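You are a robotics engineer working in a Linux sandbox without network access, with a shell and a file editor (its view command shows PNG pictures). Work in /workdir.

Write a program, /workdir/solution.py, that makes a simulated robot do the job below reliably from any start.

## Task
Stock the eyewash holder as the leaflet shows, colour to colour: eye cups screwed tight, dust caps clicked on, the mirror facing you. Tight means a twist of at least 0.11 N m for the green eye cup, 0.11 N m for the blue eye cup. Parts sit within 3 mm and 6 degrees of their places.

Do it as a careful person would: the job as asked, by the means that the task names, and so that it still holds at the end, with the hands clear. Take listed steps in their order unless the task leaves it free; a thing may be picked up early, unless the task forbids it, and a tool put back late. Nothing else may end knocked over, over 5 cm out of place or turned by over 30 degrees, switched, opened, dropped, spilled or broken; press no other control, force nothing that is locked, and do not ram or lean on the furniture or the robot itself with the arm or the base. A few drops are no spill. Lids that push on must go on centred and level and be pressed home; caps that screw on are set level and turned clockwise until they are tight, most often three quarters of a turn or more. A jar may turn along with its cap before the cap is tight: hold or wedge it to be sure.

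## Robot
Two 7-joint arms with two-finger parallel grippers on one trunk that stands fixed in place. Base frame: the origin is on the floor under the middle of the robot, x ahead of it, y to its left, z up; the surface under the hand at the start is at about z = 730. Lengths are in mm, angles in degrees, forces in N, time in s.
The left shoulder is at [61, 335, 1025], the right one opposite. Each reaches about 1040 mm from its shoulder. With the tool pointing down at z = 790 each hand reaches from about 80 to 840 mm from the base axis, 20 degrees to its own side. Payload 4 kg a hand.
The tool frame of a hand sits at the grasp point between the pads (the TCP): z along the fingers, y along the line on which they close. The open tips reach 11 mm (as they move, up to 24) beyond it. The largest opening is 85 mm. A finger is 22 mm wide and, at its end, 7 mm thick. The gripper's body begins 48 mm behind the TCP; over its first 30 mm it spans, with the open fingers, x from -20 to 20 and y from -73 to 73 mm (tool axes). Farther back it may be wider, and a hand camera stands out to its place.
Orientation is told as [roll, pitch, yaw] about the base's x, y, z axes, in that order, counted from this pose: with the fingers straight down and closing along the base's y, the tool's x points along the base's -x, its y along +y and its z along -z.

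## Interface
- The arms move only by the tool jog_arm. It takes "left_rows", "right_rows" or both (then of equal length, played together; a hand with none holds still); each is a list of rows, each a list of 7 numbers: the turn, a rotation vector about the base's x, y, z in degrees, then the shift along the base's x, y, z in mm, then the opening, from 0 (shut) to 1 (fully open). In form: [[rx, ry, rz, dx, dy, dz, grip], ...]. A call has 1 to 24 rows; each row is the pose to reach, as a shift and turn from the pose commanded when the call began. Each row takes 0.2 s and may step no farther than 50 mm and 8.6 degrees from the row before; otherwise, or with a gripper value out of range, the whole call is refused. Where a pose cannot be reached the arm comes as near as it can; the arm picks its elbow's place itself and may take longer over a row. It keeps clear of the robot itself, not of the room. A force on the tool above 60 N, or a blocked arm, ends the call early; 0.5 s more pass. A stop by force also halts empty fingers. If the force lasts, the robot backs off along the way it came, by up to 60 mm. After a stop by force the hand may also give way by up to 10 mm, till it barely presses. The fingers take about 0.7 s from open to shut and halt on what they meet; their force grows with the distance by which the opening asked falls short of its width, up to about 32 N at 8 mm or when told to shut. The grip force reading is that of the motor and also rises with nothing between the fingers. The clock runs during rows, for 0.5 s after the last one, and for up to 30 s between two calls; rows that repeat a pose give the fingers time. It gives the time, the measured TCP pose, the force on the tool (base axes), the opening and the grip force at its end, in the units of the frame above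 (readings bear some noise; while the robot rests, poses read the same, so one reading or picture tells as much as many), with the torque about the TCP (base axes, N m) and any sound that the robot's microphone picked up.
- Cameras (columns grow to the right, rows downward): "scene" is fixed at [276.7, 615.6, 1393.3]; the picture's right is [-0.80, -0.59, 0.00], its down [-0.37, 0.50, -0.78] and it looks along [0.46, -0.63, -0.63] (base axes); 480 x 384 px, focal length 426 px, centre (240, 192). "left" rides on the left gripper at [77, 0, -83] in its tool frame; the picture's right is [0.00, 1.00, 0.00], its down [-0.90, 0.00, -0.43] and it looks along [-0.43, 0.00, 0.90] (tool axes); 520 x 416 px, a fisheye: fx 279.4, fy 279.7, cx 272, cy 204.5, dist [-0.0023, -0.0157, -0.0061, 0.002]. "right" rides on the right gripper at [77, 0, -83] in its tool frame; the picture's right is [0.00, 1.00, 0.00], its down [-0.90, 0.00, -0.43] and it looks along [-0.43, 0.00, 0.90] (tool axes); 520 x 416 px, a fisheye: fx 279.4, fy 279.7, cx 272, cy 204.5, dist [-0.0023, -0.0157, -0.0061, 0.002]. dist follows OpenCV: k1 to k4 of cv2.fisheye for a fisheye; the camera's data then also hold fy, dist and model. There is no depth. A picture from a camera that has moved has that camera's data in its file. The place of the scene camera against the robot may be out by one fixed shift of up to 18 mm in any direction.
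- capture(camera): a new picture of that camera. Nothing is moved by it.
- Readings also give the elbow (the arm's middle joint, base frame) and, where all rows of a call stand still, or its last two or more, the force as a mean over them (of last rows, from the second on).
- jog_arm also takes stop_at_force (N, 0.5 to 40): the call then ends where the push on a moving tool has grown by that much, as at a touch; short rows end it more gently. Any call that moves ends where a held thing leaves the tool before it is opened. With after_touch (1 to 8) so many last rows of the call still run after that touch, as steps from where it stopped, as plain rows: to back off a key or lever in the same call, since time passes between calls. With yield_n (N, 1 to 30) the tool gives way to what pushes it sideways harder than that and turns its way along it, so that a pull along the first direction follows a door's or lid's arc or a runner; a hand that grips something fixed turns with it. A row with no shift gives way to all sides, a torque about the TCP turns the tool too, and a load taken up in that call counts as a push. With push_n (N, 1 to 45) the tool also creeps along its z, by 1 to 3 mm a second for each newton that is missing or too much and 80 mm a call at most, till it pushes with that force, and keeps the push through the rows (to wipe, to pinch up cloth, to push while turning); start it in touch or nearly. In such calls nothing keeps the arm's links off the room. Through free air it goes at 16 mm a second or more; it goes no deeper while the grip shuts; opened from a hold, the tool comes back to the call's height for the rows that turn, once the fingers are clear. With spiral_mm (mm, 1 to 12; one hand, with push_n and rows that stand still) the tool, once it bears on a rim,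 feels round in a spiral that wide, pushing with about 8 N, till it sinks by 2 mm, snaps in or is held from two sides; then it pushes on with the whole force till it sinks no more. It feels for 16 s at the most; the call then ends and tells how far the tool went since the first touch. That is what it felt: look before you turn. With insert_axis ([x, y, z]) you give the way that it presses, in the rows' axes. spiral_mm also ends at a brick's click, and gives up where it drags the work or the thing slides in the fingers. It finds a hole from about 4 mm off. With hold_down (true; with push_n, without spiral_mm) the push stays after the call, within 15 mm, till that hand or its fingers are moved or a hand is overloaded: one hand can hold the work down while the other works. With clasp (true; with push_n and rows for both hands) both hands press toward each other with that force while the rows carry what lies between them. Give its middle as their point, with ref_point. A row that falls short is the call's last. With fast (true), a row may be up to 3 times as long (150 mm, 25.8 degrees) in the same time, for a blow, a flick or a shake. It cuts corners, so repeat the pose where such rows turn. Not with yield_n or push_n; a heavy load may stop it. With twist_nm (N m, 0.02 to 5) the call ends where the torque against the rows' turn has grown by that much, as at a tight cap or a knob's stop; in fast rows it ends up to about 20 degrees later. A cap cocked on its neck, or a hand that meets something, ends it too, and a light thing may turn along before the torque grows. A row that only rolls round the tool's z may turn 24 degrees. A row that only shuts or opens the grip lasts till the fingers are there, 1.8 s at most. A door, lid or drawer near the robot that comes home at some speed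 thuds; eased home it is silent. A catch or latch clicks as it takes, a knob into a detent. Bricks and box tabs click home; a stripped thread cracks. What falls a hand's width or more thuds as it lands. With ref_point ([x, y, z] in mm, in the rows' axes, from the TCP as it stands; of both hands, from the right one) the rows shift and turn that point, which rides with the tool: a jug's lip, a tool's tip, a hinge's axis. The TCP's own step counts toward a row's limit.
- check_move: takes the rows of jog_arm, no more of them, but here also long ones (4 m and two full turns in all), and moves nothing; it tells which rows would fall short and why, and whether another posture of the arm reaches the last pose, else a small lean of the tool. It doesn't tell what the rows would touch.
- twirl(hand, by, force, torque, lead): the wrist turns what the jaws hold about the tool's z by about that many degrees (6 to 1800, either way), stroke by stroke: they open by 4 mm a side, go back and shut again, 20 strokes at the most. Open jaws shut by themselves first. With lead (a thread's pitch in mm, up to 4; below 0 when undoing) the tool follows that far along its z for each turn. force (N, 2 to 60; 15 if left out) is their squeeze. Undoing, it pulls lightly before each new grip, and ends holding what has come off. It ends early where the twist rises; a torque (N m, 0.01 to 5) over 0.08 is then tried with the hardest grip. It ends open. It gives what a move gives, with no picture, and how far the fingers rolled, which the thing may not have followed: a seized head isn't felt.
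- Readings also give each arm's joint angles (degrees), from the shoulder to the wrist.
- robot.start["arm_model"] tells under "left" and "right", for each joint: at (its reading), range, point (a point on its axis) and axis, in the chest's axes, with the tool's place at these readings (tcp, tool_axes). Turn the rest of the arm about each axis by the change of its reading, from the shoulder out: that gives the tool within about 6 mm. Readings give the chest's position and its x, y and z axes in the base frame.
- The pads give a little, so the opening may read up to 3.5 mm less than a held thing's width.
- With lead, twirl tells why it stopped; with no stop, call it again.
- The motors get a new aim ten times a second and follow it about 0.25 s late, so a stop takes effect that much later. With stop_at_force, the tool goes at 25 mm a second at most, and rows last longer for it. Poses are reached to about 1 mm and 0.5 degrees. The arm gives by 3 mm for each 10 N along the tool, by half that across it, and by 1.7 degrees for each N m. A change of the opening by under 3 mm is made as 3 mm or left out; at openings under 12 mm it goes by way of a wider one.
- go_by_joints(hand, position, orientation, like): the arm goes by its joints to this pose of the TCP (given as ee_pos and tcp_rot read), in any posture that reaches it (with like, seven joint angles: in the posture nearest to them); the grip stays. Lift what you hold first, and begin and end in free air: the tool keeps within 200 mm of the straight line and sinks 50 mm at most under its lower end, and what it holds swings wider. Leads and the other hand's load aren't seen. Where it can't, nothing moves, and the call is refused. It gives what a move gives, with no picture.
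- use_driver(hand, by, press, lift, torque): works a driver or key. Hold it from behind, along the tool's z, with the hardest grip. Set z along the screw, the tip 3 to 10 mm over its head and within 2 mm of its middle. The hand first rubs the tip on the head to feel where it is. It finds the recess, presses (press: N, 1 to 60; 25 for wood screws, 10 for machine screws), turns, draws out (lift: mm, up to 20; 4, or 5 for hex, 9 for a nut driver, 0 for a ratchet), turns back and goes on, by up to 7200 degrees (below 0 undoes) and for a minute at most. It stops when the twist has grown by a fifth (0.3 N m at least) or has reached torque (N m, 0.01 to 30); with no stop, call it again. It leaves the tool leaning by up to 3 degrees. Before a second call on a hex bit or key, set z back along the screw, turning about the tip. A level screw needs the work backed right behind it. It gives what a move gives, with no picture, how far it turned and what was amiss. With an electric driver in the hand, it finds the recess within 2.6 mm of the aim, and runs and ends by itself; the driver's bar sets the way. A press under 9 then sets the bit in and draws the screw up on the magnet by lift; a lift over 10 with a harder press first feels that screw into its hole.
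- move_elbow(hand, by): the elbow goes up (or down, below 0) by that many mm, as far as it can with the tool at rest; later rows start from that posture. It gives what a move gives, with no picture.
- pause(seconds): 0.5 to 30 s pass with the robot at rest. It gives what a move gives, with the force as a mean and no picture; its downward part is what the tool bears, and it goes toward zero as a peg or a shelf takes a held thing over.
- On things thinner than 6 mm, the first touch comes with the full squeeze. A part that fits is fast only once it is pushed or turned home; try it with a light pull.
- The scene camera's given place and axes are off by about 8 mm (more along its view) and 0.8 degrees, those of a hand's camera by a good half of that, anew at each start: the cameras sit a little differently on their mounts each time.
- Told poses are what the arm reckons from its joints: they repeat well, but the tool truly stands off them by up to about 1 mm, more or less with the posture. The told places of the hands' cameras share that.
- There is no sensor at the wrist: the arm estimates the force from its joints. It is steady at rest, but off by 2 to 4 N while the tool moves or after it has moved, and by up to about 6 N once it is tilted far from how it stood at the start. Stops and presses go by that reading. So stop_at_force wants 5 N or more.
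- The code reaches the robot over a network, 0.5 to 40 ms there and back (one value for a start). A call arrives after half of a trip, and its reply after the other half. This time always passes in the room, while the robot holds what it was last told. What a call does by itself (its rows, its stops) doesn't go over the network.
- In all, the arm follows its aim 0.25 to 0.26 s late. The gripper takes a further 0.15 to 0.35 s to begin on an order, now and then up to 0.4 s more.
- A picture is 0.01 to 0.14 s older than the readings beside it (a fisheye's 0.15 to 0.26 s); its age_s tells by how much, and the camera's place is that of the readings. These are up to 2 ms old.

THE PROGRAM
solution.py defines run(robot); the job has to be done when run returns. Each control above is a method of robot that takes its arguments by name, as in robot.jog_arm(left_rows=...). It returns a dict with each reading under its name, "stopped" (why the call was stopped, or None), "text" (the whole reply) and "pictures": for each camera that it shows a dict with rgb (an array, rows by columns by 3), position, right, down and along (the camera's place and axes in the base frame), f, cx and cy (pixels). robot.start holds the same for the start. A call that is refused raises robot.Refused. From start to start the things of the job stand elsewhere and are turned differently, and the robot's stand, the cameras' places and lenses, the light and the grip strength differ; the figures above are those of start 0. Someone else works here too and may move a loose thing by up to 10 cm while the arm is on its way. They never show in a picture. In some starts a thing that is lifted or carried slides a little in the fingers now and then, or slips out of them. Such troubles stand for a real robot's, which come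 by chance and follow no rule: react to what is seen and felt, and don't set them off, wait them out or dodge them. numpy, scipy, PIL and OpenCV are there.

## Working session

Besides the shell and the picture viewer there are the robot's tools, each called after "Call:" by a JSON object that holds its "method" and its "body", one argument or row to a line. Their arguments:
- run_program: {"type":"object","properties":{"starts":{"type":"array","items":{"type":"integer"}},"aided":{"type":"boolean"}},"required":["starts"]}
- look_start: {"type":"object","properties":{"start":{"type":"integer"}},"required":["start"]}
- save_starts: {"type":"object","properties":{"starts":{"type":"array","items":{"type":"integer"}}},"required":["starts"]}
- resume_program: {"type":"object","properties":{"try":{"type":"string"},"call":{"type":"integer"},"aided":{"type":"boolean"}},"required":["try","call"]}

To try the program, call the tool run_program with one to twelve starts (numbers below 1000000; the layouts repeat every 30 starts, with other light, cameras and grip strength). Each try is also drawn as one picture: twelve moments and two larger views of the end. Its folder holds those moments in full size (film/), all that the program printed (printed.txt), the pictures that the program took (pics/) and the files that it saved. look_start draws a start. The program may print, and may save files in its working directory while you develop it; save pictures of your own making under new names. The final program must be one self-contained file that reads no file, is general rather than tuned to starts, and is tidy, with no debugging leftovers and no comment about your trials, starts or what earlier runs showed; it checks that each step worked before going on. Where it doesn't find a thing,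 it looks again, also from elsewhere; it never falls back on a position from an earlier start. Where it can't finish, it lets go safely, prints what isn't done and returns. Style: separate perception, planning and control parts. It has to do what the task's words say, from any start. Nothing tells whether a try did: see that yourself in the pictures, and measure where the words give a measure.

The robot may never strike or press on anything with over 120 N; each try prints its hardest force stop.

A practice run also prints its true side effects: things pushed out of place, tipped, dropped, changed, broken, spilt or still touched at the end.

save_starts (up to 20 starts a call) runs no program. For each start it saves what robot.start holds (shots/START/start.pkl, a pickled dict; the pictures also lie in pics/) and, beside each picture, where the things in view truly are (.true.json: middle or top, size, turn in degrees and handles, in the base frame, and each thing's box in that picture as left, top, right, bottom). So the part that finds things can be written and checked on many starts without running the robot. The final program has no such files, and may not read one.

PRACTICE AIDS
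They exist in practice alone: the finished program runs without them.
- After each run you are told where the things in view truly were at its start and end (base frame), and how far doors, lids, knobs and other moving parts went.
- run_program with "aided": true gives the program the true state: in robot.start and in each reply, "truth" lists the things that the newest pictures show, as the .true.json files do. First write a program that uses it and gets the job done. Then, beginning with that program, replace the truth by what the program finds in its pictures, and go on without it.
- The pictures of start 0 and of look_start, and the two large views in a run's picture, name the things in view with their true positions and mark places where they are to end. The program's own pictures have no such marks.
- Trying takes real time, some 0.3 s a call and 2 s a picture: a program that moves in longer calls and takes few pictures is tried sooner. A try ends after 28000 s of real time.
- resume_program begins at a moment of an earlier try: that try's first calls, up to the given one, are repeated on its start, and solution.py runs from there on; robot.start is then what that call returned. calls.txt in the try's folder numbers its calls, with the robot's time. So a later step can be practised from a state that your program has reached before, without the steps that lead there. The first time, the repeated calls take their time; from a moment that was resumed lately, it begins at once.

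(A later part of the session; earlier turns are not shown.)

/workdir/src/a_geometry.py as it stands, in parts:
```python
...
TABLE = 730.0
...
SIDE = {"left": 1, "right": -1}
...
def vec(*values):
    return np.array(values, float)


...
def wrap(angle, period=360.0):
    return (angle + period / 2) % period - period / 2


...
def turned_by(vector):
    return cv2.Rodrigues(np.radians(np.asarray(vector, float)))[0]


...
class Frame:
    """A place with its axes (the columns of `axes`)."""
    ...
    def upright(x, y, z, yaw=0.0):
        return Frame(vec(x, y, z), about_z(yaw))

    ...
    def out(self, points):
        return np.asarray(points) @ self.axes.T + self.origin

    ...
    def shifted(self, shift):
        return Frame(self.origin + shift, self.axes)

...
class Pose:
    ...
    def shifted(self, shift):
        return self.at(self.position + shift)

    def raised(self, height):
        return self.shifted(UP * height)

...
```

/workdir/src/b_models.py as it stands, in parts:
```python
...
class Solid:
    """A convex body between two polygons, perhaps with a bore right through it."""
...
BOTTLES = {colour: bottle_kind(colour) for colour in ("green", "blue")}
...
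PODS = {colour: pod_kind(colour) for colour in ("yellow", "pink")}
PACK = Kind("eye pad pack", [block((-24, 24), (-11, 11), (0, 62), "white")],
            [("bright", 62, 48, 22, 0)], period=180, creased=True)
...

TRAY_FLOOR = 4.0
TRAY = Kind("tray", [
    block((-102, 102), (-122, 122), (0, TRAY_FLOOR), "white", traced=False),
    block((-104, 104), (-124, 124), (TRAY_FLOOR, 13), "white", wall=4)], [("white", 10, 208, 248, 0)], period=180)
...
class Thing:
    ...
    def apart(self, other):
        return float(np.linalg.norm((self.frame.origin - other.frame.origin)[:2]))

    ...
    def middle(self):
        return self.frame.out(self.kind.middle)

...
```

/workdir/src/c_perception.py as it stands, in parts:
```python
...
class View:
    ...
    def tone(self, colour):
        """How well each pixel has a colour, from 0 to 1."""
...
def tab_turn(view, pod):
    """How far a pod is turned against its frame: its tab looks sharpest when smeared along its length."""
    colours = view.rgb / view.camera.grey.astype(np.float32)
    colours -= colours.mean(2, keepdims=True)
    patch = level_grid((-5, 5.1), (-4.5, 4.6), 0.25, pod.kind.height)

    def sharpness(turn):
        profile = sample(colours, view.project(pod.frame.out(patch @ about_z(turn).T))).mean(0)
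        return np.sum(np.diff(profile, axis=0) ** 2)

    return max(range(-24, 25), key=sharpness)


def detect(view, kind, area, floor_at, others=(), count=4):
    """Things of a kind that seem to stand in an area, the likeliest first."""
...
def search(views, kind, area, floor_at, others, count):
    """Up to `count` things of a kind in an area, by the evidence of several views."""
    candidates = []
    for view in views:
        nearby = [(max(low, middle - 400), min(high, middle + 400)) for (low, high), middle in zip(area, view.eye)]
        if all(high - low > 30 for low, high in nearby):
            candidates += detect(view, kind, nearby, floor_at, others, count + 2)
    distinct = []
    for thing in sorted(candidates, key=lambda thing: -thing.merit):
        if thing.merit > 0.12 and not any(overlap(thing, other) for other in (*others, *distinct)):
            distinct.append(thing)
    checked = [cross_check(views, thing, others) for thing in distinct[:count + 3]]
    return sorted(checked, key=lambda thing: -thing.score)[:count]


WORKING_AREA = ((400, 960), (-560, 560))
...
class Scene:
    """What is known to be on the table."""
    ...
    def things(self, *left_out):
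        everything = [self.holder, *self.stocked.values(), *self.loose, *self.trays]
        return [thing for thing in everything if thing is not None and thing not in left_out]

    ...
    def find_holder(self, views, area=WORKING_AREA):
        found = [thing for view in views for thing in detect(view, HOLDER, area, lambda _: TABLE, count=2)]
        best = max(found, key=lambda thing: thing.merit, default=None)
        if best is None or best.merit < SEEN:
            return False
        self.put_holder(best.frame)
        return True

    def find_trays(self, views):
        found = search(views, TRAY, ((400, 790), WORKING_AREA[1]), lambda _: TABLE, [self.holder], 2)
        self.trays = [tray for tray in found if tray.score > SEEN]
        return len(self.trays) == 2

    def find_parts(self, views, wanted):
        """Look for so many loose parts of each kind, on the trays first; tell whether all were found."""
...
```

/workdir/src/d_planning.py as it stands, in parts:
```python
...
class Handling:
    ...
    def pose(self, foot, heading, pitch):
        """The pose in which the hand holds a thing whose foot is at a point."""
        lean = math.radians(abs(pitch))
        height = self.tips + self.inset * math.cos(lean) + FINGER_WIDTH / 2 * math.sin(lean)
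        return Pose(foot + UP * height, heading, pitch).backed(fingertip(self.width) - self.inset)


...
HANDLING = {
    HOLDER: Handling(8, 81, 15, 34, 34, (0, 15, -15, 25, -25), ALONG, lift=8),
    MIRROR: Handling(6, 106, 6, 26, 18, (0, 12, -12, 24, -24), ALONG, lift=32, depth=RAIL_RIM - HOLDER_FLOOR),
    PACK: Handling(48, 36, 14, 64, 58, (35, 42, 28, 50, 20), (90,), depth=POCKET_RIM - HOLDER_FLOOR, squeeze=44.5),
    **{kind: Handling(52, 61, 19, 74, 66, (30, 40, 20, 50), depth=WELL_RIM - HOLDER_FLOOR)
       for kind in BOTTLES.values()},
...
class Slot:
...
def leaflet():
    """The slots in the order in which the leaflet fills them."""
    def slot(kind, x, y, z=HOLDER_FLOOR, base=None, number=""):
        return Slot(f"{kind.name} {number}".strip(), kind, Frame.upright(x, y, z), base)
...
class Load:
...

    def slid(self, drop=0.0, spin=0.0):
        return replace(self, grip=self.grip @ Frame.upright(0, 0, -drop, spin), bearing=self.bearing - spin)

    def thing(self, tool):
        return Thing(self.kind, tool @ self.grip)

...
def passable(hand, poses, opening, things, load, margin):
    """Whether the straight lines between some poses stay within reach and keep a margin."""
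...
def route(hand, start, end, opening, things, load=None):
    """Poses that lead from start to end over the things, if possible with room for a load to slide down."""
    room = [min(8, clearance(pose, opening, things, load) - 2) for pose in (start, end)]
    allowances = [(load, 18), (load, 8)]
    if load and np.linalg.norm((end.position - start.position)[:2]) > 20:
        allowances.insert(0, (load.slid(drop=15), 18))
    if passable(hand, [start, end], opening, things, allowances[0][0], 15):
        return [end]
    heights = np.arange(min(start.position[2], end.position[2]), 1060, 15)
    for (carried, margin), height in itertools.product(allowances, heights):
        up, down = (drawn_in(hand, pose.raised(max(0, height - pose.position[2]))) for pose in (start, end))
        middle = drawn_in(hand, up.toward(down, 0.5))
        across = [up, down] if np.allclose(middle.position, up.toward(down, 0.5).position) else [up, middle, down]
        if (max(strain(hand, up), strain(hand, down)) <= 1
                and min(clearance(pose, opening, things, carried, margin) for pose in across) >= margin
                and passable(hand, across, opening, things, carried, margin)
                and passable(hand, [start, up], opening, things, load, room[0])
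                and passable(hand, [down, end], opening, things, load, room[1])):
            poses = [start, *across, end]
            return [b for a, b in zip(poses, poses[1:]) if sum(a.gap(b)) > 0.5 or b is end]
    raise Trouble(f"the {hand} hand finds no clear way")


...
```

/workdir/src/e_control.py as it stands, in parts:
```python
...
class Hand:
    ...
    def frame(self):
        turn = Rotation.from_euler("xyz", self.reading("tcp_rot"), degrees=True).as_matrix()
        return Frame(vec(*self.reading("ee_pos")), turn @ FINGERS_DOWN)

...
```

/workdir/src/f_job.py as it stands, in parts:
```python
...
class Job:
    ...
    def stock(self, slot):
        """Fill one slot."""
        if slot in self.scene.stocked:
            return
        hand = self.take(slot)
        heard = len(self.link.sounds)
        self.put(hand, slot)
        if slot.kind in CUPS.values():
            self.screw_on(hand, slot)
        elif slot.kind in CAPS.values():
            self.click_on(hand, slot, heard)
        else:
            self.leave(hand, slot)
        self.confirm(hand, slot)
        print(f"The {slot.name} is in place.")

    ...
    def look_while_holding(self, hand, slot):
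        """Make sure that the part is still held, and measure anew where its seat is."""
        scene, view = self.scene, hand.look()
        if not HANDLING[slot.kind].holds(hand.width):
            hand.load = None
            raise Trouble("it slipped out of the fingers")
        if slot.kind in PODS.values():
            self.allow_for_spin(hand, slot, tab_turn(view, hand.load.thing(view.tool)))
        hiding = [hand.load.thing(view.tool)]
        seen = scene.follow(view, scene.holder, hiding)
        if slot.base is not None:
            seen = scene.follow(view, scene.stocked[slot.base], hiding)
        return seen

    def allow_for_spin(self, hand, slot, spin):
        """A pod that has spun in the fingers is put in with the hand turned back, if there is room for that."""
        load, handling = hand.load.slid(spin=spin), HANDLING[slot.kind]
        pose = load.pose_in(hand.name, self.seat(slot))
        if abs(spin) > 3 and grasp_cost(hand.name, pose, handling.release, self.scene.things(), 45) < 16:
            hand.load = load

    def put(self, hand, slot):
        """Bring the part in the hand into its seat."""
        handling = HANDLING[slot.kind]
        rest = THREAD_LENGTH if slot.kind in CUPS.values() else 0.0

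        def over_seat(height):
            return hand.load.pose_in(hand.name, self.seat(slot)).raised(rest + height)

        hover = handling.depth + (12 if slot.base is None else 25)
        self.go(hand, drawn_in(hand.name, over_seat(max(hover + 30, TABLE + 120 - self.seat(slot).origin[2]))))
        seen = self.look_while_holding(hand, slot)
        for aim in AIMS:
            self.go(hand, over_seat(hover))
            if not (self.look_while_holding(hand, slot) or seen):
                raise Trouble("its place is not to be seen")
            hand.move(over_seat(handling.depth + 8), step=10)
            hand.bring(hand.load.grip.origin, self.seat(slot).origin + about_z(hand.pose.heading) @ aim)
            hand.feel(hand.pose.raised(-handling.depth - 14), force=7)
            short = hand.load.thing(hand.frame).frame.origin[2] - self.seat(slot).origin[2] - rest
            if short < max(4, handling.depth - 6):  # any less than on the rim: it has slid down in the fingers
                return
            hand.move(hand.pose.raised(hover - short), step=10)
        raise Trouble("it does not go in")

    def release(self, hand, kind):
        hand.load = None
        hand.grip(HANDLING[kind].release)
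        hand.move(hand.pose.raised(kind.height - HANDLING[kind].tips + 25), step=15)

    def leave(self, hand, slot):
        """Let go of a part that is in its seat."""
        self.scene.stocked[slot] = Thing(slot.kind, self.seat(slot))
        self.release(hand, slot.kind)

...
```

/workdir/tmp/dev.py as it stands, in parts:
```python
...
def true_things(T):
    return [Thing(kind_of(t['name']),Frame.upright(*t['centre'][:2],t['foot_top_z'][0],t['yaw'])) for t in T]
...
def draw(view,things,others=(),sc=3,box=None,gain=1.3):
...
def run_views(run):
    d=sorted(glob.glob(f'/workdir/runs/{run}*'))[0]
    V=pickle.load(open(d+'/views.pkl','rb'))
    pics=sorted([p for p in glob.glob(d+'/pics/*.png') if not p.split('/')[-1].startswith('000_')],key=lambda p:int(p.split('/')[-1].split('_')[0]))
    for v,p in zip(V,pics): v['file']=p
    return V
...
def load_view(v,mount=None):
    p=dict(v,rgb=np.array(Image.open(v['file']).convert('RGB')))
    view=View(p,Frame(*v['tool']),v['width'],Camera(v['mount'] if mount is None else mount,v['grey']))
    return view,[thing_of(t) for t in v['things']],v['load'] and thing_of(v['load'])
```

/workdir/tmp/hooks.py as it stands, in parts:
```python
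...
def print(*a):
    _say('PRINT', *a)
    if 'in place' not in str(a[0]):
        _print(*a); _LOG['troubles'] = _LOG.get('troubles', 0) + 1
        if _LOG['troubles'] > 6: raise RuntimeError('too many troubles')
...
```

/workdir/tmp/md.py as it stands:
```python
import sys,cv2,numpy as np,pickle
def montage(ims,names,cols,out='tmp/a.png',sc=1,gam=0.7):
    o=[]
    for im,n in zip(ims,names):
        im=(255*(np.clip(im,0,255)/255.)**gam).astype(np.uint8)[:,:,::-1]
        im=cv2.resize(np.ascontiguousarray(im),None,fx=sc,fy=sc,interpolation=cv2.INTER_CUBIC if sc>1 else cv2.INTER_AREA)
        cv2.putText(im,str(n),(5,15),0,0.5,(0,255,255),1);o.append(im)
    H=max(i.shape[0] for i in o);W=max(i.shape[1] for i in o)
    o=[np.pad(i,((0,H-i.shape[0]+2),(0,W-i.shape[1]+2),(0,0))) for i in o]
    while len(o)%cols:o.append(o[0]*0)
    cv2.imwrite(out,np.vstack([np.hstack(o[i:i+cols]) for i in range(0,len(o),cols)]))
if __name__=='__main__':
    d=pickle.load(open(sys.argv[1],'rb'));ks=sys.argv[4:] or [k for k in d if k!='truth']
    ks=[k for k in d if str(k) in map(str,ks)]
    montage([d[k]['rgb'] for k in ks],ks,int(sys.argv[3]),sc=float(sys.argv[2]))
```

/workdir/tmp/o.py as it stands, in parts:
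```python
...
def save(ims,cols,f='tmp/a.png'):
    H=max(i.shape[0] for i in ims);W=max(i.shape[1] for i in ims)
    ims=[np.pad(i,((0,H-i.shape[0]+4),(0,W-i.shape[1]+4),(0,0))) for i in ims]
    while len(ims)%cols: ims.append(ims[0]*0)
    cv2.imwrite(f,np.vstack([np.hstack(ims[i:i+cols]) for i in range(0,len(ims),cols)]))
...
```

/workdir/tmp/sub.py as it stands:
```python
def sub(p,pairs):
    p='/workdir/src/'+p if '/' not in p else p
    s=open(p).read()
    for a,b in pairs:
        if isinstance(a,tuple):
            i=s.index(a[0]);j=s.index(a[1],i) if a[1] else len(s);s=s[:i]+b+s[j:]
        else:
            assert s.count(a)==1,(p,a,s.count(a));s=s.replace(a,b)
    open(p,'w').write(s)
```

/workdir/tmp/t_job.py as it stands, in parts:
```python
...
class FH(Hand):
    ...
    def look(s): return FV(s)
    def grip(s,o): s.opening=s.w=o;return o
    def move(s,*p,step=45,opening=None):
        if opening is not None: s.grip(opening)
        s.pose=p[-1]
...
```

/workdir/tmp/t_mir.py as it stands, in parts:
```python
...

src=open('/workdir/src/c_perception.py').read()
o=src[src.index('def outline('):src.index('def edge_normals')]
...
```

```bash
cd /workdir/tmp; export OMP_NUM_THREADS=1; cat > t_tray.py <<'E'
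from dev import *
V=run_views('029_start131');vs=[]
for i in range(6):
    k=2 if i<3 else 5
    vs.append(load_view(dict(V[i],mount=V[6+(i>2)*0]['mount'] if 0 else [v for v in V[6:] if v['hand']==V[i]['hand']][0]['mount'],grey=[v for v in V[6:] if v['hand']==V[i]['hand']][0]['grey']))[0])
S=Scene();S.find_holder(vs);ims=[]
for v in vs[:3]:
    nearby=[(max(l,m-400),min(h,m+400)) for (l,h),m in zip(((400,790),WORKING_AREA[1]),v.eye)]
    F=detect(v,TRAY,nearby,lambda _:TABLE,[S.holder],4);print([(t.frame.origin[:2].round(),round(t.frame.yaw),round(t.score,2),round(t.in_sight,2)) for t in F])
    ims.append(np.vstack([draw(v,F[:1],sc=.8,box=(0,0,520,416)),np.repeat(cv2.resize(v.tone('white'),(416,332))[...,None]*255,3,2)]))
Image.fromarray(np.clip(np.hstack(ims),0,255).astype('uint8')).save('a.png')
E
python t_tray.py
```

```text
[(array([545., 328.]), -81, 0.34, np.float64(0.8)), (array([ 569., -316.]), -19, 0.21, np.float64(0.86)), (array([791.,  46.]), -87, 0.06, np.float64(0.72))]
[(array([564., 350.]), -171, 0.59, np.float64(0.59)), (array([787.,  96.]), -177, 0.09, np.float64(0.92)), (array([782.,   8.]), -88, 0.06, np.float64(0.74)), (array([643.,  41.]), -177, 0.0, np.float64(0.7))]
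[(array([545., 327.]), -81, 0.58, np.float64(1.0)), (array([387., -58.]), -58, 0.06, np.float64(0.48)), (array([783.,  57.]), -152, 0.02, np.float64(0.72))]
```

View /workdir/tmp/a.png

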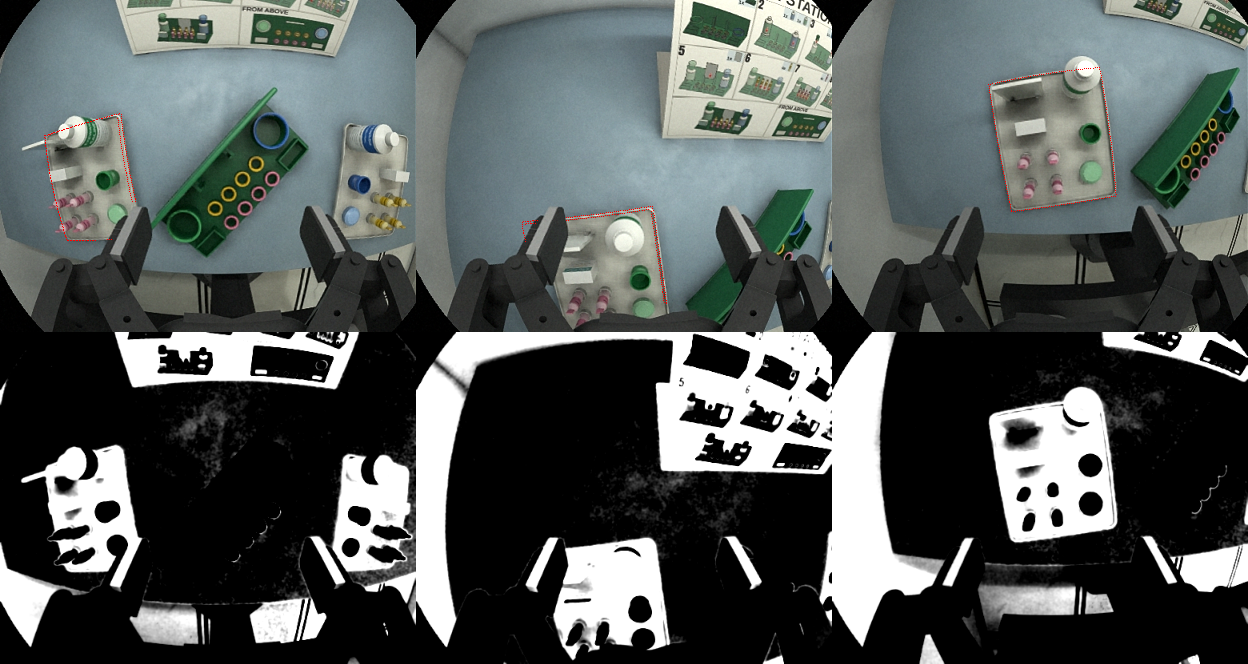

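```bash
cd /workdir; export OMP_NUM_THREADS=1; python - <<'E'
import sys;sys.path.insert(0,'tmp')
from sub import sub
sub('c_perception.py',[('''    for thing in sorted(candidates, key=lambda thing: -thing.merit):''','''    for thing in sorted(candidates, key=lambda thing: -thing.merit * thing.in_sight):'''),
('max(range(-24, 25), key=sharpness)','max(range(-90, 90), key=sharpness)')])
sub('d_planning.py',[('''    def slid(self, drop=0.0, spin=0.0):
        return replace(self, grip=self.grip @ Frame.upright(0, 0, -drop, spin), bearing=self.bearing - spin)
''','''    def slid(self, drop):
        return replace(self, grip=self.grip @ Frame.upright(0, 0, -drop))
'''),('load.slid(drop=15)','load.slid(15)')])
sub('f_job.py',[('''        if slot.kind in PODS.values():
            self.allow_for_spin(hand, slot, tab_turn(view, hand.load.thing(view.tool)))
''',''),
(('    def allow_for_spin','    def put(self'),''),
('''        else:
            self.leave(hand, slot)
        self.confirm''','''        else:
            if slot.kind in PODS.values():
                self.line_up(hand)
            self.leave(hand, slot)
        self.confirm'''),
('''    def release(self, hand, kind):''','''    def line_up(self, hand):
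        """Turn a pod in its socket until its tab lies along the row, if there is room for that."""
        view, load = hand.look(), hand.load
        pod = load.thing(view.tool)
        turn = tab_turn(view, pod)
        turned = replace(hand.pose, heading=hand.pose.heading - turn)
        turned = turned.shifted((hand.pose.axes - turned.axes) @ load.grip.origin)
        way = [hand.pose, turned, turned.raised(60)]
        if abs(turn) > 3 and passable(hand.name, way, HANDLING[load.kind].release, self.scene.things(), None, 1.5):
            hand.move(turned, step=10)

    def release(self, hand, kind):''')])
E
cat > tmp/t_sur2.py <<'E'
from dev import *
import os
def survey_views(run):
    V=run_views(run);k={h:[v for v in V[6:] if v['hand']==h][0] for h in SIDE}
    return [load_view(dict(v,mount=k[v['hand']]['mount'],grey=k[v['hand']]['grey']))[0] for v in V[:6]],V
if __name__=='__main__':
  for d in sorted(glob.glob('/workdir/runs/02[89]*'))[int(sys.argv[1])::2]:
    vs,V=survey_views(os.path.basename(d));T=[t for v in V[:6] for t in true_things(v['truth'])]
    S=Scene();ok=[S.find_holder(vs),S.find_trays(vs),S.find_parts(vs,Counter(s.kind for s in leaflet()))]
    E=[(r,min([r.apart(t) for t in T if t.kind is r.kind],default=0)) for r in S.things()]
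    print(d[-12:],ok,'min %.2f'%min(r.score for r,e in E),[(r.kind.name,round(r.score,2),round(e)) for r,e in E if e>5 or r.score<.3],[(round(t.frame.yaw),round(t.score,2)) for t in S.trays],len(S.loose))
E
cd tmp; cat > t_spin3.py <<'E'
from dev import *
D=pickle.load(open('spin.pkl','rb'));R=[];rng=np.random.default_rng(0)
for run,i,v,true in D:
    view,_,held=load_view(v);R.append(wrap(tab_turn(view,held)-true,180))
R=np.array(R);print(np.std(R),np.sort(abs(R))[-8:])
E
python t_spin3.py; (python t_sur2.py 0 > o0.txt 2>&1 & python t_sur2.py 1 > o1.txt 2>&1; wait); cat o0.txt o1.txt
```

```text
0.828578416467742 [1.72 1.79 1.81 1.81 2.3  2.3  2.3  3.16]
/028_start13 [True, True, True] min 0.41 [] [(-76, 0.64), (-95, 0.55)] 17
/028_start23 [True, True, True] min 0.39 [] [(-88, 0.66), (-93, 0.58)] 17
/028_start26 [True, True, True] min 0.39 [] [(-97, 0.65), (-92, 0.55)] 17
/028_start29 [True, True, True] min 0.30 [('yellow pod', 0.3, 0)] [(-97, 0.58), (-90, 0.57)] 17
029_start121 [True, True, True] min 0.39 [] [(-100, 0.66), (-88, 0.54)] 17
029_start123 [True, True, True] min 0.42 [] [(-91, 0.58), (-89, 0.49)] 17
029_start125 [True, True, True] min 0.43 [] [(-90, 0.67), (-90, 0.58)] 17
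029_start127 [True, True, True] min 0.43 [] [(-95, 0.63), (-99, 0.56)] 17
029_start130 [True, True, True] min 0.38 [] [(-111, 0.57), (-84, 0.57)] 17
029_start132 [True, True, True] min 0.41 [] [(-97, 0.62), (-99, 0.55)] 17
/028_start22 [True, True, True] min 0.41 [] [(-91, 0.62), (-92, 0.56)] 17
/028_start24 [True, True, True] min 0.35 [] [(-73, 0.66), (-92, 0.58)] 17
/028_start27 [True, True, True] min 0.39 [] [(-83, 0.63), (-83, 0.62)] 17
029_start120 [True, True, True] min 0.44 [] [(-103, 0.68), (-89, 0.58)] 17
029_start122 [True, True, True] min 0.35 [] [(-95, 0.65), (-92, 0.6)] 17
029_start124 [True, True, True] min 0.43 [] [(-98, 0.63), (-82, 0.62)] 17
029_start126 [True, True, True] min 0.39 [] [(-93, 0.63), (-101, 0.62)] 17
029_start128 [True, True, True] min 0.44 [] [(-80, 0.64), (-92, 0.61)] 17
029_start131 [True, True, True] min 0.45 [] [(-95, 0.57), (-81, 0.49)] 17
```

```bash
cd /workdir; export OMP_NUM_THREADS=1; cp -r src tmp/src_before_toppled; python - <<'E'
import sys;sys.path.insert(0,'tmp')
from sub import sub
sub('b_models.py',[('''TRAY_FLOOR = 4.0
''','''
class Toppled(Kind):
    """A kind that lies along y, head first.  Its frame is under the place to grip it, `grip` from its foot."""

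    def __init__(self, kind, grip, key):
        self.upright = kind
        self.lying = Frame(vec(0, -grip, kind.high[1]), turned_by((-90, 0, 0)))
        solids = [Solid(self.lying.out(s.bottom), self.lying.out(s.top), s.colour) for s in kind.solids]
        super().__init__(f"toppled {kind.name}", solids, key, 360, kind.creased)


TOPPLED = {
    **{kind: Toppled(kind, 72, [(colour, 40, 48, 33, 6), ("bright", 40, 48, 60, -41)])
       for colour, kind in BOTTLES.items()},
    **{kind: Toppled(kind, 50, [(colour, 14, 18, 24, -3), (colour, 10, 12, 11, 27)]) for colour, kind in PODS.items()},
    PACK: Toppled(PACK, 46, [("bright", 22, 48, 62, -15)])}

TRAY_FLOOR = 4.0
''')])
E
cat > tmp/t_top.py <<'E'
from dev import *
V=run_views('027_start23');vs=[];ims=[]
for i in range(16,22):
    view,things,_=load_view(V[i]);vs.append(view)
others=[t for t in things if t.kind is not TRAY and t.kind is not BOTTLES['green']]
t0=time.time()
for k,tk in TOPPLED.items():
    F=search(vs,tk,((420,960),(-560,560)),lambda p:TABLE,others,2);print(tk.name,[(t.frame.origin.round(),round(t.frame.yaw),round(t.score,2),t.middle.round()) for t in F],time.time()-t0)
    if k is BOTTLES['green']: ims=[draw(v,F[:1],others,sc=2) for v in vs[:4]]
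Image.fromarray(np.clip(np.hstack(ims),0,255).astype('uint8')).save('a.png')
print([t for t in V[16]['truth'] if 'green eyewash' in t['name']])
E
cd tmp; python t_top.py
```

```text
toppled green bottle [(array([770., 121., 730.]), -90, 0.57, array([763., 121., 756.])), (array([628., 274., 730.]), 100, 0.19, array([635., 275., 756.]))] 2.274766445159912
toppled blue bottle [(array([769., 121., 730.]), -89, 0.18, array([762., 121., 756.])), (array([ 635., -239.,  730.]), -48, 0.14, array([ 630., -244.,  756.]))] 4.506153345108032
toppled yellow pod [] 5.744031190872192
toppled pink pod [] 6.867649078369141
toppled eye pad pack [(array([718., 128., 730.]), 90, 0.47, array([733., 128., 741.])), (array([ 439., -552.,  730.]), 0, 0.24, array([ 439., -567.,  741.]))] 8.111304759979248
[{'name': 'green eyewash bottle', 'centre': [761.0, 121.0, 755.0], 'size': [52.0, 52.0, 130.0], 'yaw': -90.0, 'tilt': 90, 'foot_top_z': [719.0, 792.0]}]
```

View /workdir/tmp/a.png

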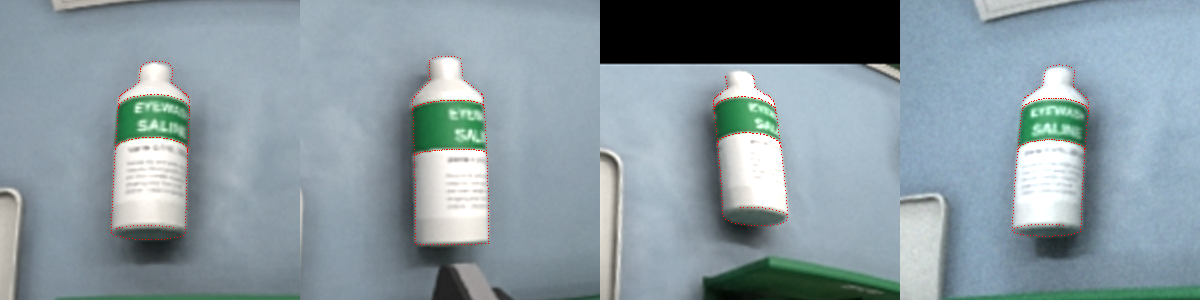

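```bash
cd /workdir && wc -l src/*.py && cat tmp/build.sh && diff -rq src tmp/src_before_toppled; cat src/a_geometry.py src/b_models.py
```

```text
  178 src/a_geometry.py
  313 src/b_models.py
  494 src/c_perception.py
  364 src/d_planning.py
  189 src/e_control.py
  406 src/f_job.py
 1944 total
#!/bin/bash
# usage: build.sh [ONLY expr]
cd /workdir; cat src/[a-z]_*.py > solution.py
if [ "$1" != final ]; then echo "ONLY = ${1:-None}" >> solution.py; cat tmp/hooks.py >> solution.py; fi
python -m py_compile solution.py && wc -l solution.py
Files src/b_models.py and tmp/src_before_toppled/b_models.py differ
"""Stock an eyewash holder with two arms.

The holder is first turned to face the robot.  Then, in the leaflet's order, come the bottles,
the eye cups, the dust caps, the mirror, the yellow pods, the pink pods and the eye pad packs.

Parts of this file: geometry, models, perception, planning, control, and the job itself.
Lengths are in mm, angles in degrees, forces in N.
"""
import itertools
import math
from collections import Counter
from contextlib import suppress
from dataclasses import dataclass, field, replace
from functools import cached_property, lru_cache

import cv2
import numpy as np
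from scipy.optimize import least_squares
from scipy.spatial.transform import Rotation

# ======================================================================================
# Geometry
# ======================================================================================

TABLE = 730.0
UP = np.array([0.0, 0.0, 1.0])
FINGERS_DOWN = np.diag([-1.0, 1.0, -1.0])
SIDE = {"left": 1, "right": -1}


class Trouble(Exception):
    """A step did not work out."""


def vec(*values):
    return np.array(values, float)


def unit(v):
    return v / (np.linalg.norm(v, axis=-1, keepdims=True) + 1e-12)


def wrap(angle, period=360.0):
    return (angle + period / 2) % period - period / 2


def ramp(values, zero, one):
    return np.clip((values - zero) / (one - zero), 0, 1)


def about_z(angle):
    c, s = math.cos(math.radians(angle)), math.sin(math.radians(angle))
    return np.array([[c, -s, 0], [s, c, 0], [0, 0, 1.0]])


def about_y(angle):
    c, s = math.cos(math.radians(angle)), math.sin(math.radians(angle))
    return np.array([[c, 0, s], [0, 1.0, 0], [-s, 0, c]])


def turned_by(vector):
    return cv2.Rodrigues(np.radians(np.asarray(vector, float)))[0]


def turn_vector(matrix):
    return Rotation.from_matrix(matrix).as_rotvec(degrees=True)


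@dataclass(frozen=True, eq=False)
class Frame:
    """A place with its axes (the columns of `axes`)."""
    origin: np.ndarray
    axes: np.ndarray

    @staticmethod
    def upright(x, y, z, yaw=0.0):
        return Frame(vec(x, y, z), about_z(yaw))

    def __matmul__(self, other):
        return Frame(self.out(other.origin), self.axes @ other.axes)

    def inverse(self):
        return Frame(-self.origin @ self.axes, self.axes.T)

    def out(self, points):
        return np.asarray(points) @ self.axes.T + self.origin

    def into(self, points):
        return (np.asarray(points) - self.origin) @ self.axes

    def shifted(self, shift):
        return Frame(self.origin + shift, self.axes)

    @property
    def yaw(self):
        return math.degrees(math.atan2(self.axes[1, 0], self.axes[0, 0]))

    @property
    def tilt(self):
        return math.degrees(math.acos(min(1.0, self.axes[2, 2])))


@dataclass(frozen=True, eq=False)
class Pose:
    """A pose of a hand.  The fingers lean by `pitch` from straight down toward `heading`.

    With `spin` 0 the camera is on the upper, leading side; with +-180 it is underneath.
    """
    position: np.ndarray
    heading: float = 0.0
    pitch: float = 0.0
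    spin: float = 0.0

    @property
    def axes(self):
        return about_z(self.heading) @ about_y(-self.pitch) @ about_z(180 + self.spin) @ FINGERS_DOWN

    @property
    def frame(self):
        return Frame(self.position, self.axes)

    def at(self, position):
        return replace(self, position=np.array(position, float))

    def shifted(self, shift):
        return self.at(self.position + shift)

    def raised(self, height):
        return self.shifted(UP * height)

    def backed(self, distance):
        return self.shifted(-self.axes[:, 2] * distance)

    def toward(self, other, share):
        def mix(a, b):
            return a + (b - a) * share
        return Pose(mix(self.position, other.position), mix(self.heading, other.heading),
                    mix(self.pitch, other.pitch), mix(self.spin, other.spin))

    def gap(self, other):
        """Distance and (at most) the angle on the way to another pose."""
        angle = math.hypot(abs(other.heading - self.heading) + abs(other.spin - self.spin),
                           other.pitch - self.pitch)
        return float(np.linalg.norm(other.position - self.position)), angle


UPPER_ARM, FOREARM, WRIST_TO_TCP = 420.8, 314.4, 309.5


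def shoulder(hand):
    return vec(60, 330 * SIDE[hand], 1025)


def arm_joints(hand, pose, swivel=20.0):
    """Joint angles for a pose with the elbow up and a little out, or None if out of reach."""
    side, axes = SIDE[hand], pose.axes
    to_wrist = pose.position - WRIST_TO_TCP * axes[:, 2] - shoulder(hand)
    span = np.linalg.norm(to_wrist)
    if not UPPER_ARM - FOREARM < span < UPPER_ARM + FOREARM:
        return None
    along = to_wrist / span
    above = unit(UP - along[2] * along)
    outward = np.cross(above, along) * side
    foot = (UPPER_ARM ** 2 - FOREARM ** 2 + span ** 2) / (2 * span)
    lift = math.cos(math.radians(swivel)) * above + math.sin(math.radians(swivel)) * outward
    elbow = along * foot + math.sqrt(UPPER_ARM ** 2 - foot ** 2) * lift
    upper, fore = elbow / UPPER_ARM, (to_wrist - elbow) / FOREARM
    hinge = unit(np.cross(upper, fore))
    at_elbow = np.column_stack([np.cross(hinge, upper), hinge, upper])
    bend = math.degrees(math.acos(upper @ fore))
    at_wrist = (at_elbow @ about_y(bend)).T @ axes @ about_z(180)
    angles = np.r_[_zyz(at_elbow), bend, _zyz(at_wrist)]
    return angles * [-side, 1, side, 1, side, 1, side]


def _zyz(m):
    return np.degrees([math.atan2(m[1, 2], m[0, 2]), math.acos(np.clip(m[2, 2], -1, 1)),
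                       math.atan2(m[2, 1], -m[2, 0])])


# ======================================================================================
# Models: the shapes of the parts, of the holder and of the gripper
# ======================================================================================

class Solid:
    """A convex body between two polygons, perhaps with a bore right through it."""

    def __init__(self, bottom, top, colour=None, bore=None, traced=True):
        self.bottom, self.top, self.colour, self.bore, self.traced = bottom, top, colour, bore, traced
        corners = np.vstack([bottom, top])
        self.low, self.high = corners.min(0), corners.max(0)
        ahead = np.roll(bottom, -1, 0) - bottom
        normals = unit(np.vstack([np.cross(ahead, top - bottom), np.cross(ahead[0], ahead[1]),
                                  np.cross(ahead[0], ahead[1])]))
        anchors = np.vstack([bottom, bottom[0], top[0]])
        self.normals = normals * np.sign(((anchors - corners.mean(0)) * normals).sum(1))[:, None]
        self.offsets = (self.normals * anchors).sum(1)

    def distance(self, points):
        """Distance to the body (a little short of it off a corner), below 0 inside."""
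        outside = (points @ self.normals.T - self.offsets).max(-1)
        if self.bore is None:
            return outside
        return np.maximum(outside, -(points @ self.bore.normals[:-2].T - self.bore.offsets[:-2]).max(-1))

    def entry(self, eye, rays):
        """How far each ray goes before it meets the body, and the normal of the face it meets."""
        enter, leave, face_in, _ = _span(self.normals, self.offsets, eye, rays)
        normal = self.normals[face_in]
        if self.bore is not None:
            bore_in, bore_out, _, face_out = _span(self.bore.normals[:-2], self.bore.offsets[:-2], eye, rays)
            through = (bore_in < enter) & (enter < bore_out)
            enter = np.where(through, bore_out, enter)
            normal = np.where(through[:, None], -self.bore.normals[face_out], normal)
        return np.where((enter < leave) & (enter > 0), enter, np.inf), normal

    def edges(self, eye):
        """Both ends of every edge that could show from the eye."""
        facing = self.normals[:-2] @ eye > self.offsets[:-2]
        shows = (facing != np.roll(facing, 1)) | (len(facing) == 4)
        rims = [self.bottom, self.top] + ([self.bore.bottom, self.bore.top] if self.bore else [])
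        return (np.vstack(rims + [self.bottom[shows]]),
                np.vstack([np.roll(rim, -1, 0) for rim in rims] + [self.top[shows]]))

    def skin(self, spacing):
        """Points all over the outside, with their normals."""
        def steps(length):
            return np.linspace(0, 1, max(2, math.ceil(length / spacing) + 1))
        points, normals = [], []
        count = len(self.bottom)
        girth = np.linalg.norm(self.top[1] - self.top[0])
        for i in range(0, count, 1 if count == 4 else max(1, min(4, int(spacing / girth)))):
            j = (i + 1) % count
            for across in steps(np.linalg.norm(self.top[j] - self.top[i]))[:-1]:
                a = self.bottom[i] + across * (self.bottom[j] - self.bottom[i])
                b = self.top[i] + across * (self.top[j] - self.top[i])
                rows = [(a, b, i)]
                for rim, end, face in ((self.bottom, a, -2), (self.top, b, -1)):
                    inner = rim.mean(0) if self.bore is None else (
                        self.bore.bottom if face == -2 else self.bore.top)[i] + end - rim[i]
                    rows.append((end + 0.25 * (inner - end), end + 0.75 * (inner - end), face))
                for start, end, face in rows:
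                    line = start + np.outer(steps(np.linalg.norm(end - start)), end - start)
                    points.append(line)
                    normals.append(np.tile(self.normals[face], (len(line), 1)))
        return np.vstack(points), np.vstack(normals)


def _span(normals, offsets, eye, rays):
    """Where rays enter and leave the space inside some planes, and through which of them."""
    rate = rays @ normals.T
    reach = (offsets - normals @ eye) / np.where(np.abs(rate) < 1e-9, 1e-9, rate)
    going_in = np.where(rate <= -1e-9, reach, -np.inf)
    going_out = np.where(rate > -1e-9, reach, np.inf)
    return going_in.max(1), going_out.min(1), going_in.argmax(1), going_out.argmin(1)


def _circle(x, y, z, radius):
    angles = np.linspace(0, 2 * np.pi, 32, endpoint=False)
    return vec(x, y, z) + radius * 1.003 * np.column_stack([np.cos(angles), np.sin(angles), 0 * angles])


def _oblong(x, y, z):
    return np.array([[x[0], y[0], z], [x[1], y[0], z], [x[1], y[1], z], [x[0], y[1], z]], float)


def drum(z, radius, colour=None, at=(0, 0), bore=None, traced=True):
    """An upright cylinder, or a cone if two radii are given."""
    lower, upper = np.broadcast_to(radius, 2)
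    hole = bore and drum(z, bore, at=at)
    return Solid(_circle(*at, z[0], lower), _circle(*at, z[1], upper), colour, hole, traced)


def block(x, y, z, colour=None, wall=None, traced=True):
    x, y = sorted(x), sorted(y)
    hole = wall and block((x[0] + wall, x[1] - wall), (y[0] + wall, y[1] - wall), z)
    return Solid(_oblong(x, y, z[0]), _oblong(x, y, z[1]), colour, hole, traced)


def link(start, end, half_thickness, half_width):
    """A bar between two points of the y-z plane."""
    start, end = vec(0, *start), vec(0, *end)
    along = unit(end - start)
    across = np.cross(along, vec(1, 0, 0)) * half_thickness
    section = np.array([vec(i * half_width, 0, 0) + j * across for i, j in ((-1, -1), (1, -1), (1, 1), (-1, 1))])
    overhang = along * half_thickness * 0.7
    return Solid(start - overhang + section, end + overhang + section)


class Shape:
    """A rigid thing made of solids."""

    def __init__(self, solids):
        self.solids = solids
        self.low = np.min([s.low for s in solids], 0)
        self.high = np.max([s.high for s in solids], 0)
        self.middle = (self.low + self.high) / 2
        self.radius = np.linalg.norm(self.high - self.low) / 2

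    def distance(self, points, limit):
        """The least distance of some points to the shape, at most `limit`."""
        points = points[np.all((points > self.low - limit) & (points < self.high + limit), 1)]
        for solid in self.solids if len(points) else ():
            margin = max(limit, 0.0)
            near = points[np.all((points > solid.low - margin) & (points < solid.high + margin), 1)]
            if len(near):
                limit = min(limit, float(solid.distance(near).min()))
        return limit

    def cast(self, eye, rays):
        """For each ray: the distance to the first hit, the solid that is hit, and the normal there."""
        depths, normals = zip(*(solid.entry(eye, rays) for solid in self.solids))
        first, each = np.argmin(depths, 0), np.arange(len(rays))
        return np.array(depths)[first, each], first, np.array(normals)[first, each]

    @lru_cache(maxsize=None)
    def skin(self, spacing):
        """Points on the outside with their normals and the numbers of their solids."""
        points, normals = zip(*(solid.skin(spacing) for solid in self.solids))
        owner = np.repeat(np.arange(len(points)), [len(p) for p in points])
        points, normals = np.vstack(points), np.vstack(normals)
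        bare = np.min([solid.distance(points + 0.3 * normals) for solid in self.solids], 0) > 0
        return points[bare], normals[bare], owner[bare]


class Kind(Shape):
    """A sort of thing.  Its frame sits in the middle of its foot, with x along its length.

    `period` is the turn after which it looks the same (0 for round things).  `key` tells how to
    spot it: patches, each with its colour, height, length, width and place along y.
    `creased` marks light things, whose upper faces stand out against their own sides.
    `stand` is the height of the collar or posts that hold it upright on its tray.
    """

    def __init__(self, name, solids, key, period=0, creased=False, stand=0.0):
        super().__init__(solids)
        self.name, self.key, self.period, self.creased, self.stand = name, key, period, creased, stand
        self.height = self.high[2]


def bottle_kind(colour):
    return Kind(f"{colour} bottle", [
        drum((0, 62), 26, "white"), drum((62, 95), 26, colour), drum((95, 102), 26, "white"),
        drum((102, 115), (26, 13), "white"), drum((115, 130), 12, "white")],
        [("bright", 112, 44, 44, 0)], creased=True)


def cup_kind(colour):
    return Kind(f"{colour} eye cup", [
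        drum((0, 19), 16, colour, bore=12.5), drum((19, 34), (13, 17.8), colour, bore=(9, 15.5)),
        drum((34, 42), 17.8, colour, bore=15.8)], [(colour, 28, 32, 32, 0)])


def cap_kind(colour):
    return Kind(f"{colour} dust cap", [
        drum((0, 15), 20.7, f"pale {colour}"), drum((15, 19), (20.7, 15.5), f"pale {colour}")],
        [(f"pale {colour}", 12, 38, 38, 0)])


def pod_kind(colour):
    pale = f"pale {colour}"
    return Kind(f"{colour} pod", [
        drum((0, 35), 9, pale), drum((35, 59), 9, colour), drum((59, 63), 9, pale), drum((63, 71), (9, 4), pale),
        block((-6, 6), (-1.5, 1.5), (71, 82), colour)], [(colour, 58, 18, 18, 0)], stand=14)


BOTTLES = {colour: bottle_kind(colour) for colour in ("green", "blue")}
CUPS = {colour: cup_kind(colour) for colour in ("green", "blue")}
CAPS = {colour: cap_kind(colour) for colour in ("green", "blue")}
PODS = {colour: pod_kind(colour) for colour in ("yellow", "pink")}
PACK = Kind("eye pad pack", [block((-24, 24), (-11, 11), (0, 62), "white")],
            [("bright", 62, 48, 22, 0)], period=180, creased=True)
MIRROR = Kind("mirror", [block((-35, 35), (-3, 3), (0, 118), "white")],
              [("bright", 118, 70, 6, 0)], period=180, creased=True, stand=25)


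class Toppled(Kind):
    """A kind that lies along y, head first.  Its frame is under the place to grip it, `grip` from its foot."""

    def __init__(self, kind, grip, key):
        self.upright = kind
        self.lying = Frame(vec(0, -grip, kind.high[1]), turned_by((-90, 0, 0)))
        solids = [Solid(self.lying.out(s.bottom), self.lying.out(s.top), s.colour) for s in kind.solids]
        super().__init__(f"toppled {kind.name}", solids, key, 360, kind.creased)


TOPPLED = {
    **{kind: Toppled(kind, 72, [(colour, 40, 48, 33, 6), ("bright", 40, 48, 60, -41)])
       for colour, kind in BOTTLES.items()},
    **{kind: Toppled(kind, 50, [(colour, 14, 18, 24, -3), (colour, 10, 12, 11, 27)]) for colour, kind in PODS.items()},
    PACK: Toppled(PACK, 46, [("bright", 22, 48, 62, -15)])}

TRAY_FLOOR = 4.0
TRAY = Kind("tray", [
    block((-102, 102), (-122, 122), (0, TRAY_FLOOR), "white", traced=False),
    block((-104, 104), (-124, 124), (TRAY_FLOOR, 13), "white", wall=4)], [("white", 10, 208, 248, 0)], period=180)

HOLDER_FLOOR = 8.0
WELLS = {"green": (-112, 17), "blue": (112, 17)}
SOCKETS = {colour: [(x, y) for x in (-54, 54, -18, 18)] for colour, y in (("yellow", -5), ("pink", -45))}
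POCKETS = [(-112, -45), (112, -45)]
RAILS = (0, 45)
PLATE = (57.5, 64.3)
SOCKET_RIM, WELL_RIM, POCKET_RIM, RAIL_RIM = 29.4, 46.1, 31.0, 70.0


def holder_kind():
    solids = [block((-149.6, 149.6), (-65, 65), (0, 7.5), "green"), block((-149, 149), PLATE, (7.5, 111), "green")]
    for colour, places in SOCKETS.items():
        for at in places:
            solids += [drum((7.5, 27.4), 13.1, "green", at, bore=9.55, traced=False),
                       drum((27.4, SOCKET_RIM), 13.27, colour, at, bore=9.45)]
    for colour, at in WELLS.items():
        solids += [drum((7.5, 43), 30.9, "green", at, bore=27.1, traced=False),
                   drum((43, WELL_RIM), 31.1, colour, at, bore=27)]
    for x, y in POCKETS:
        solids.append(block((x - 27.9, x + 27.9), (y - 15, y + 15), (7.5, POCKET_RIM), "green", wall=3))
    for side in (-1, 1):
        solids.append(block((side * 30, side * 41), (38, 52), (7.5, RAIL_RIM), "green", traced=False))
    rows = [(colour, SOCKET_RIM, 134, 26, places[0][1]) for colour, places in SOCKETS.items()]
    return Kind("holder", solids, rows, period=360)


HOLDER = holder_kind()

FULL_OPENING, FINGER_WIDTH = 85.0, 22.0
CAMERA_IN_TOOL, CAMERA_AXIS = vec(77, 0, -83), vec(-0.43, 0, 0.903)

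# Straight edges on one side of the fully open gripper, in the tool frame: pad, links and palm.
GRIPPER_EDGES = np.array([
    [(11, 43.87, 5), (11, 43.8, -26)], [(11, 48.92, 5), (11, 48.97, -26)], [(11, 44.8, -26.5), (11, 48.1, -26.54)],
    [(7, 42.46, 10.85), (-7, 42.44, 10.82)], [(-10.88, 42.5, 6), (-10.91, 42.45, -25)],
    [(12.4, 72.67, -43.1), (12.2, 70.91, -58.11)], [(7, 66.11, -33.1), (6.93, 61.56, -31.36)],
    [(9.81, 14.98, -48.25), (9.76, 8.38, -48.23)], [(9.83, 5.86, -48.81), (9.62, 1.56, -49.86)]])


def fingertip(opening):
    """How far the fingertips reach beyond the TCP."""
    return math.sqrt(57.5 ** 2 - (opening / 2 - 5.7) ** 2) - 33


@lru_cache(maxsize=None)
def gripper(opening):
    """The hand in its tool frame, at an opening in whole mm."""
    tip, half = fingertip(opening), opening / 2
    swing = math.radians(45.8 * (1 - opening / 85))
    solids = [block((-15, 15), (-25, 25), (-66, -48)), block((-20, 20), (-42, 42), (-100, -66)),
              drum((-150, -100), 39), drum((-300, -150), 44), block((62, 104), (-16, 16), (-114, -81)),
              block((39, 64), (-6, 6), (-126, -102)), block((40, 86), (-46, 46), (-170, -145)),
              block((-55, -32), (-16, 16), (-120, -82))]
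    for side in (-1, 1):
        knuckle, heel = (side * (half + 7.5), tip - 44.5), (side * (half + 25.5), tip - 51)
        crank = (side * (30.6 + 31.5 * math.cos(swing) + 4.1 * math.sin(swing)),
                 -83.5 + 31.5 * math.sin(swing) - 4.1 * math.cos(swing))
        solids += [block((-11, 11), (side * half, side * (half + 7.5)), (tip - 39, tip)),
                   link((side * 13.2, -77.5), knuckle, 6.3, 19.5), link(knuckle, heel, 6, 13.5),
                   link(heel, crank, 6, 13.5), link(crank, (side * 30.6, -83.5), 7, 8)]
    return Shape(solids)


@dataclass(eq=False)
class Thing:
    """A shape at a place.  From a picture it also has a score and the share of it that was in sight."""
    kind: Shape
    frame: Frame
    score: float = 1.0
    in_sight: float = 1.0

    @property
    def merit(self):
        return self.score * float(ramp(self.in_sight, 0.1, 0.6))

    def apart(self, other):
        return float(np.linalg.norm((self.frame.origin - other.frame.origin)[:2]))

    @property
    def middle(self):
        return self.frame.out(self.kind.middle)

    @property
    def top(self):
        return self.middle[2] + np.abs(self.frame.axes[2]) @ (self.kind.high - self.kind.middle)

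    def depth(self, eye, rays):
        """How far rays from an eye go before they meet the thing."""
        depth = np.full(len(rays), np.inf)
        to_middle = self.middle - eye
        near = to_middle @ to_middle - (rays @ to_middle) ** 2 < self.kind.radius ** 2
        if near.any():
            depth[near] = self.kind.cast(self.frame.into(eye), rays[near] @ self.frame.axes)[0]
        return depth
```

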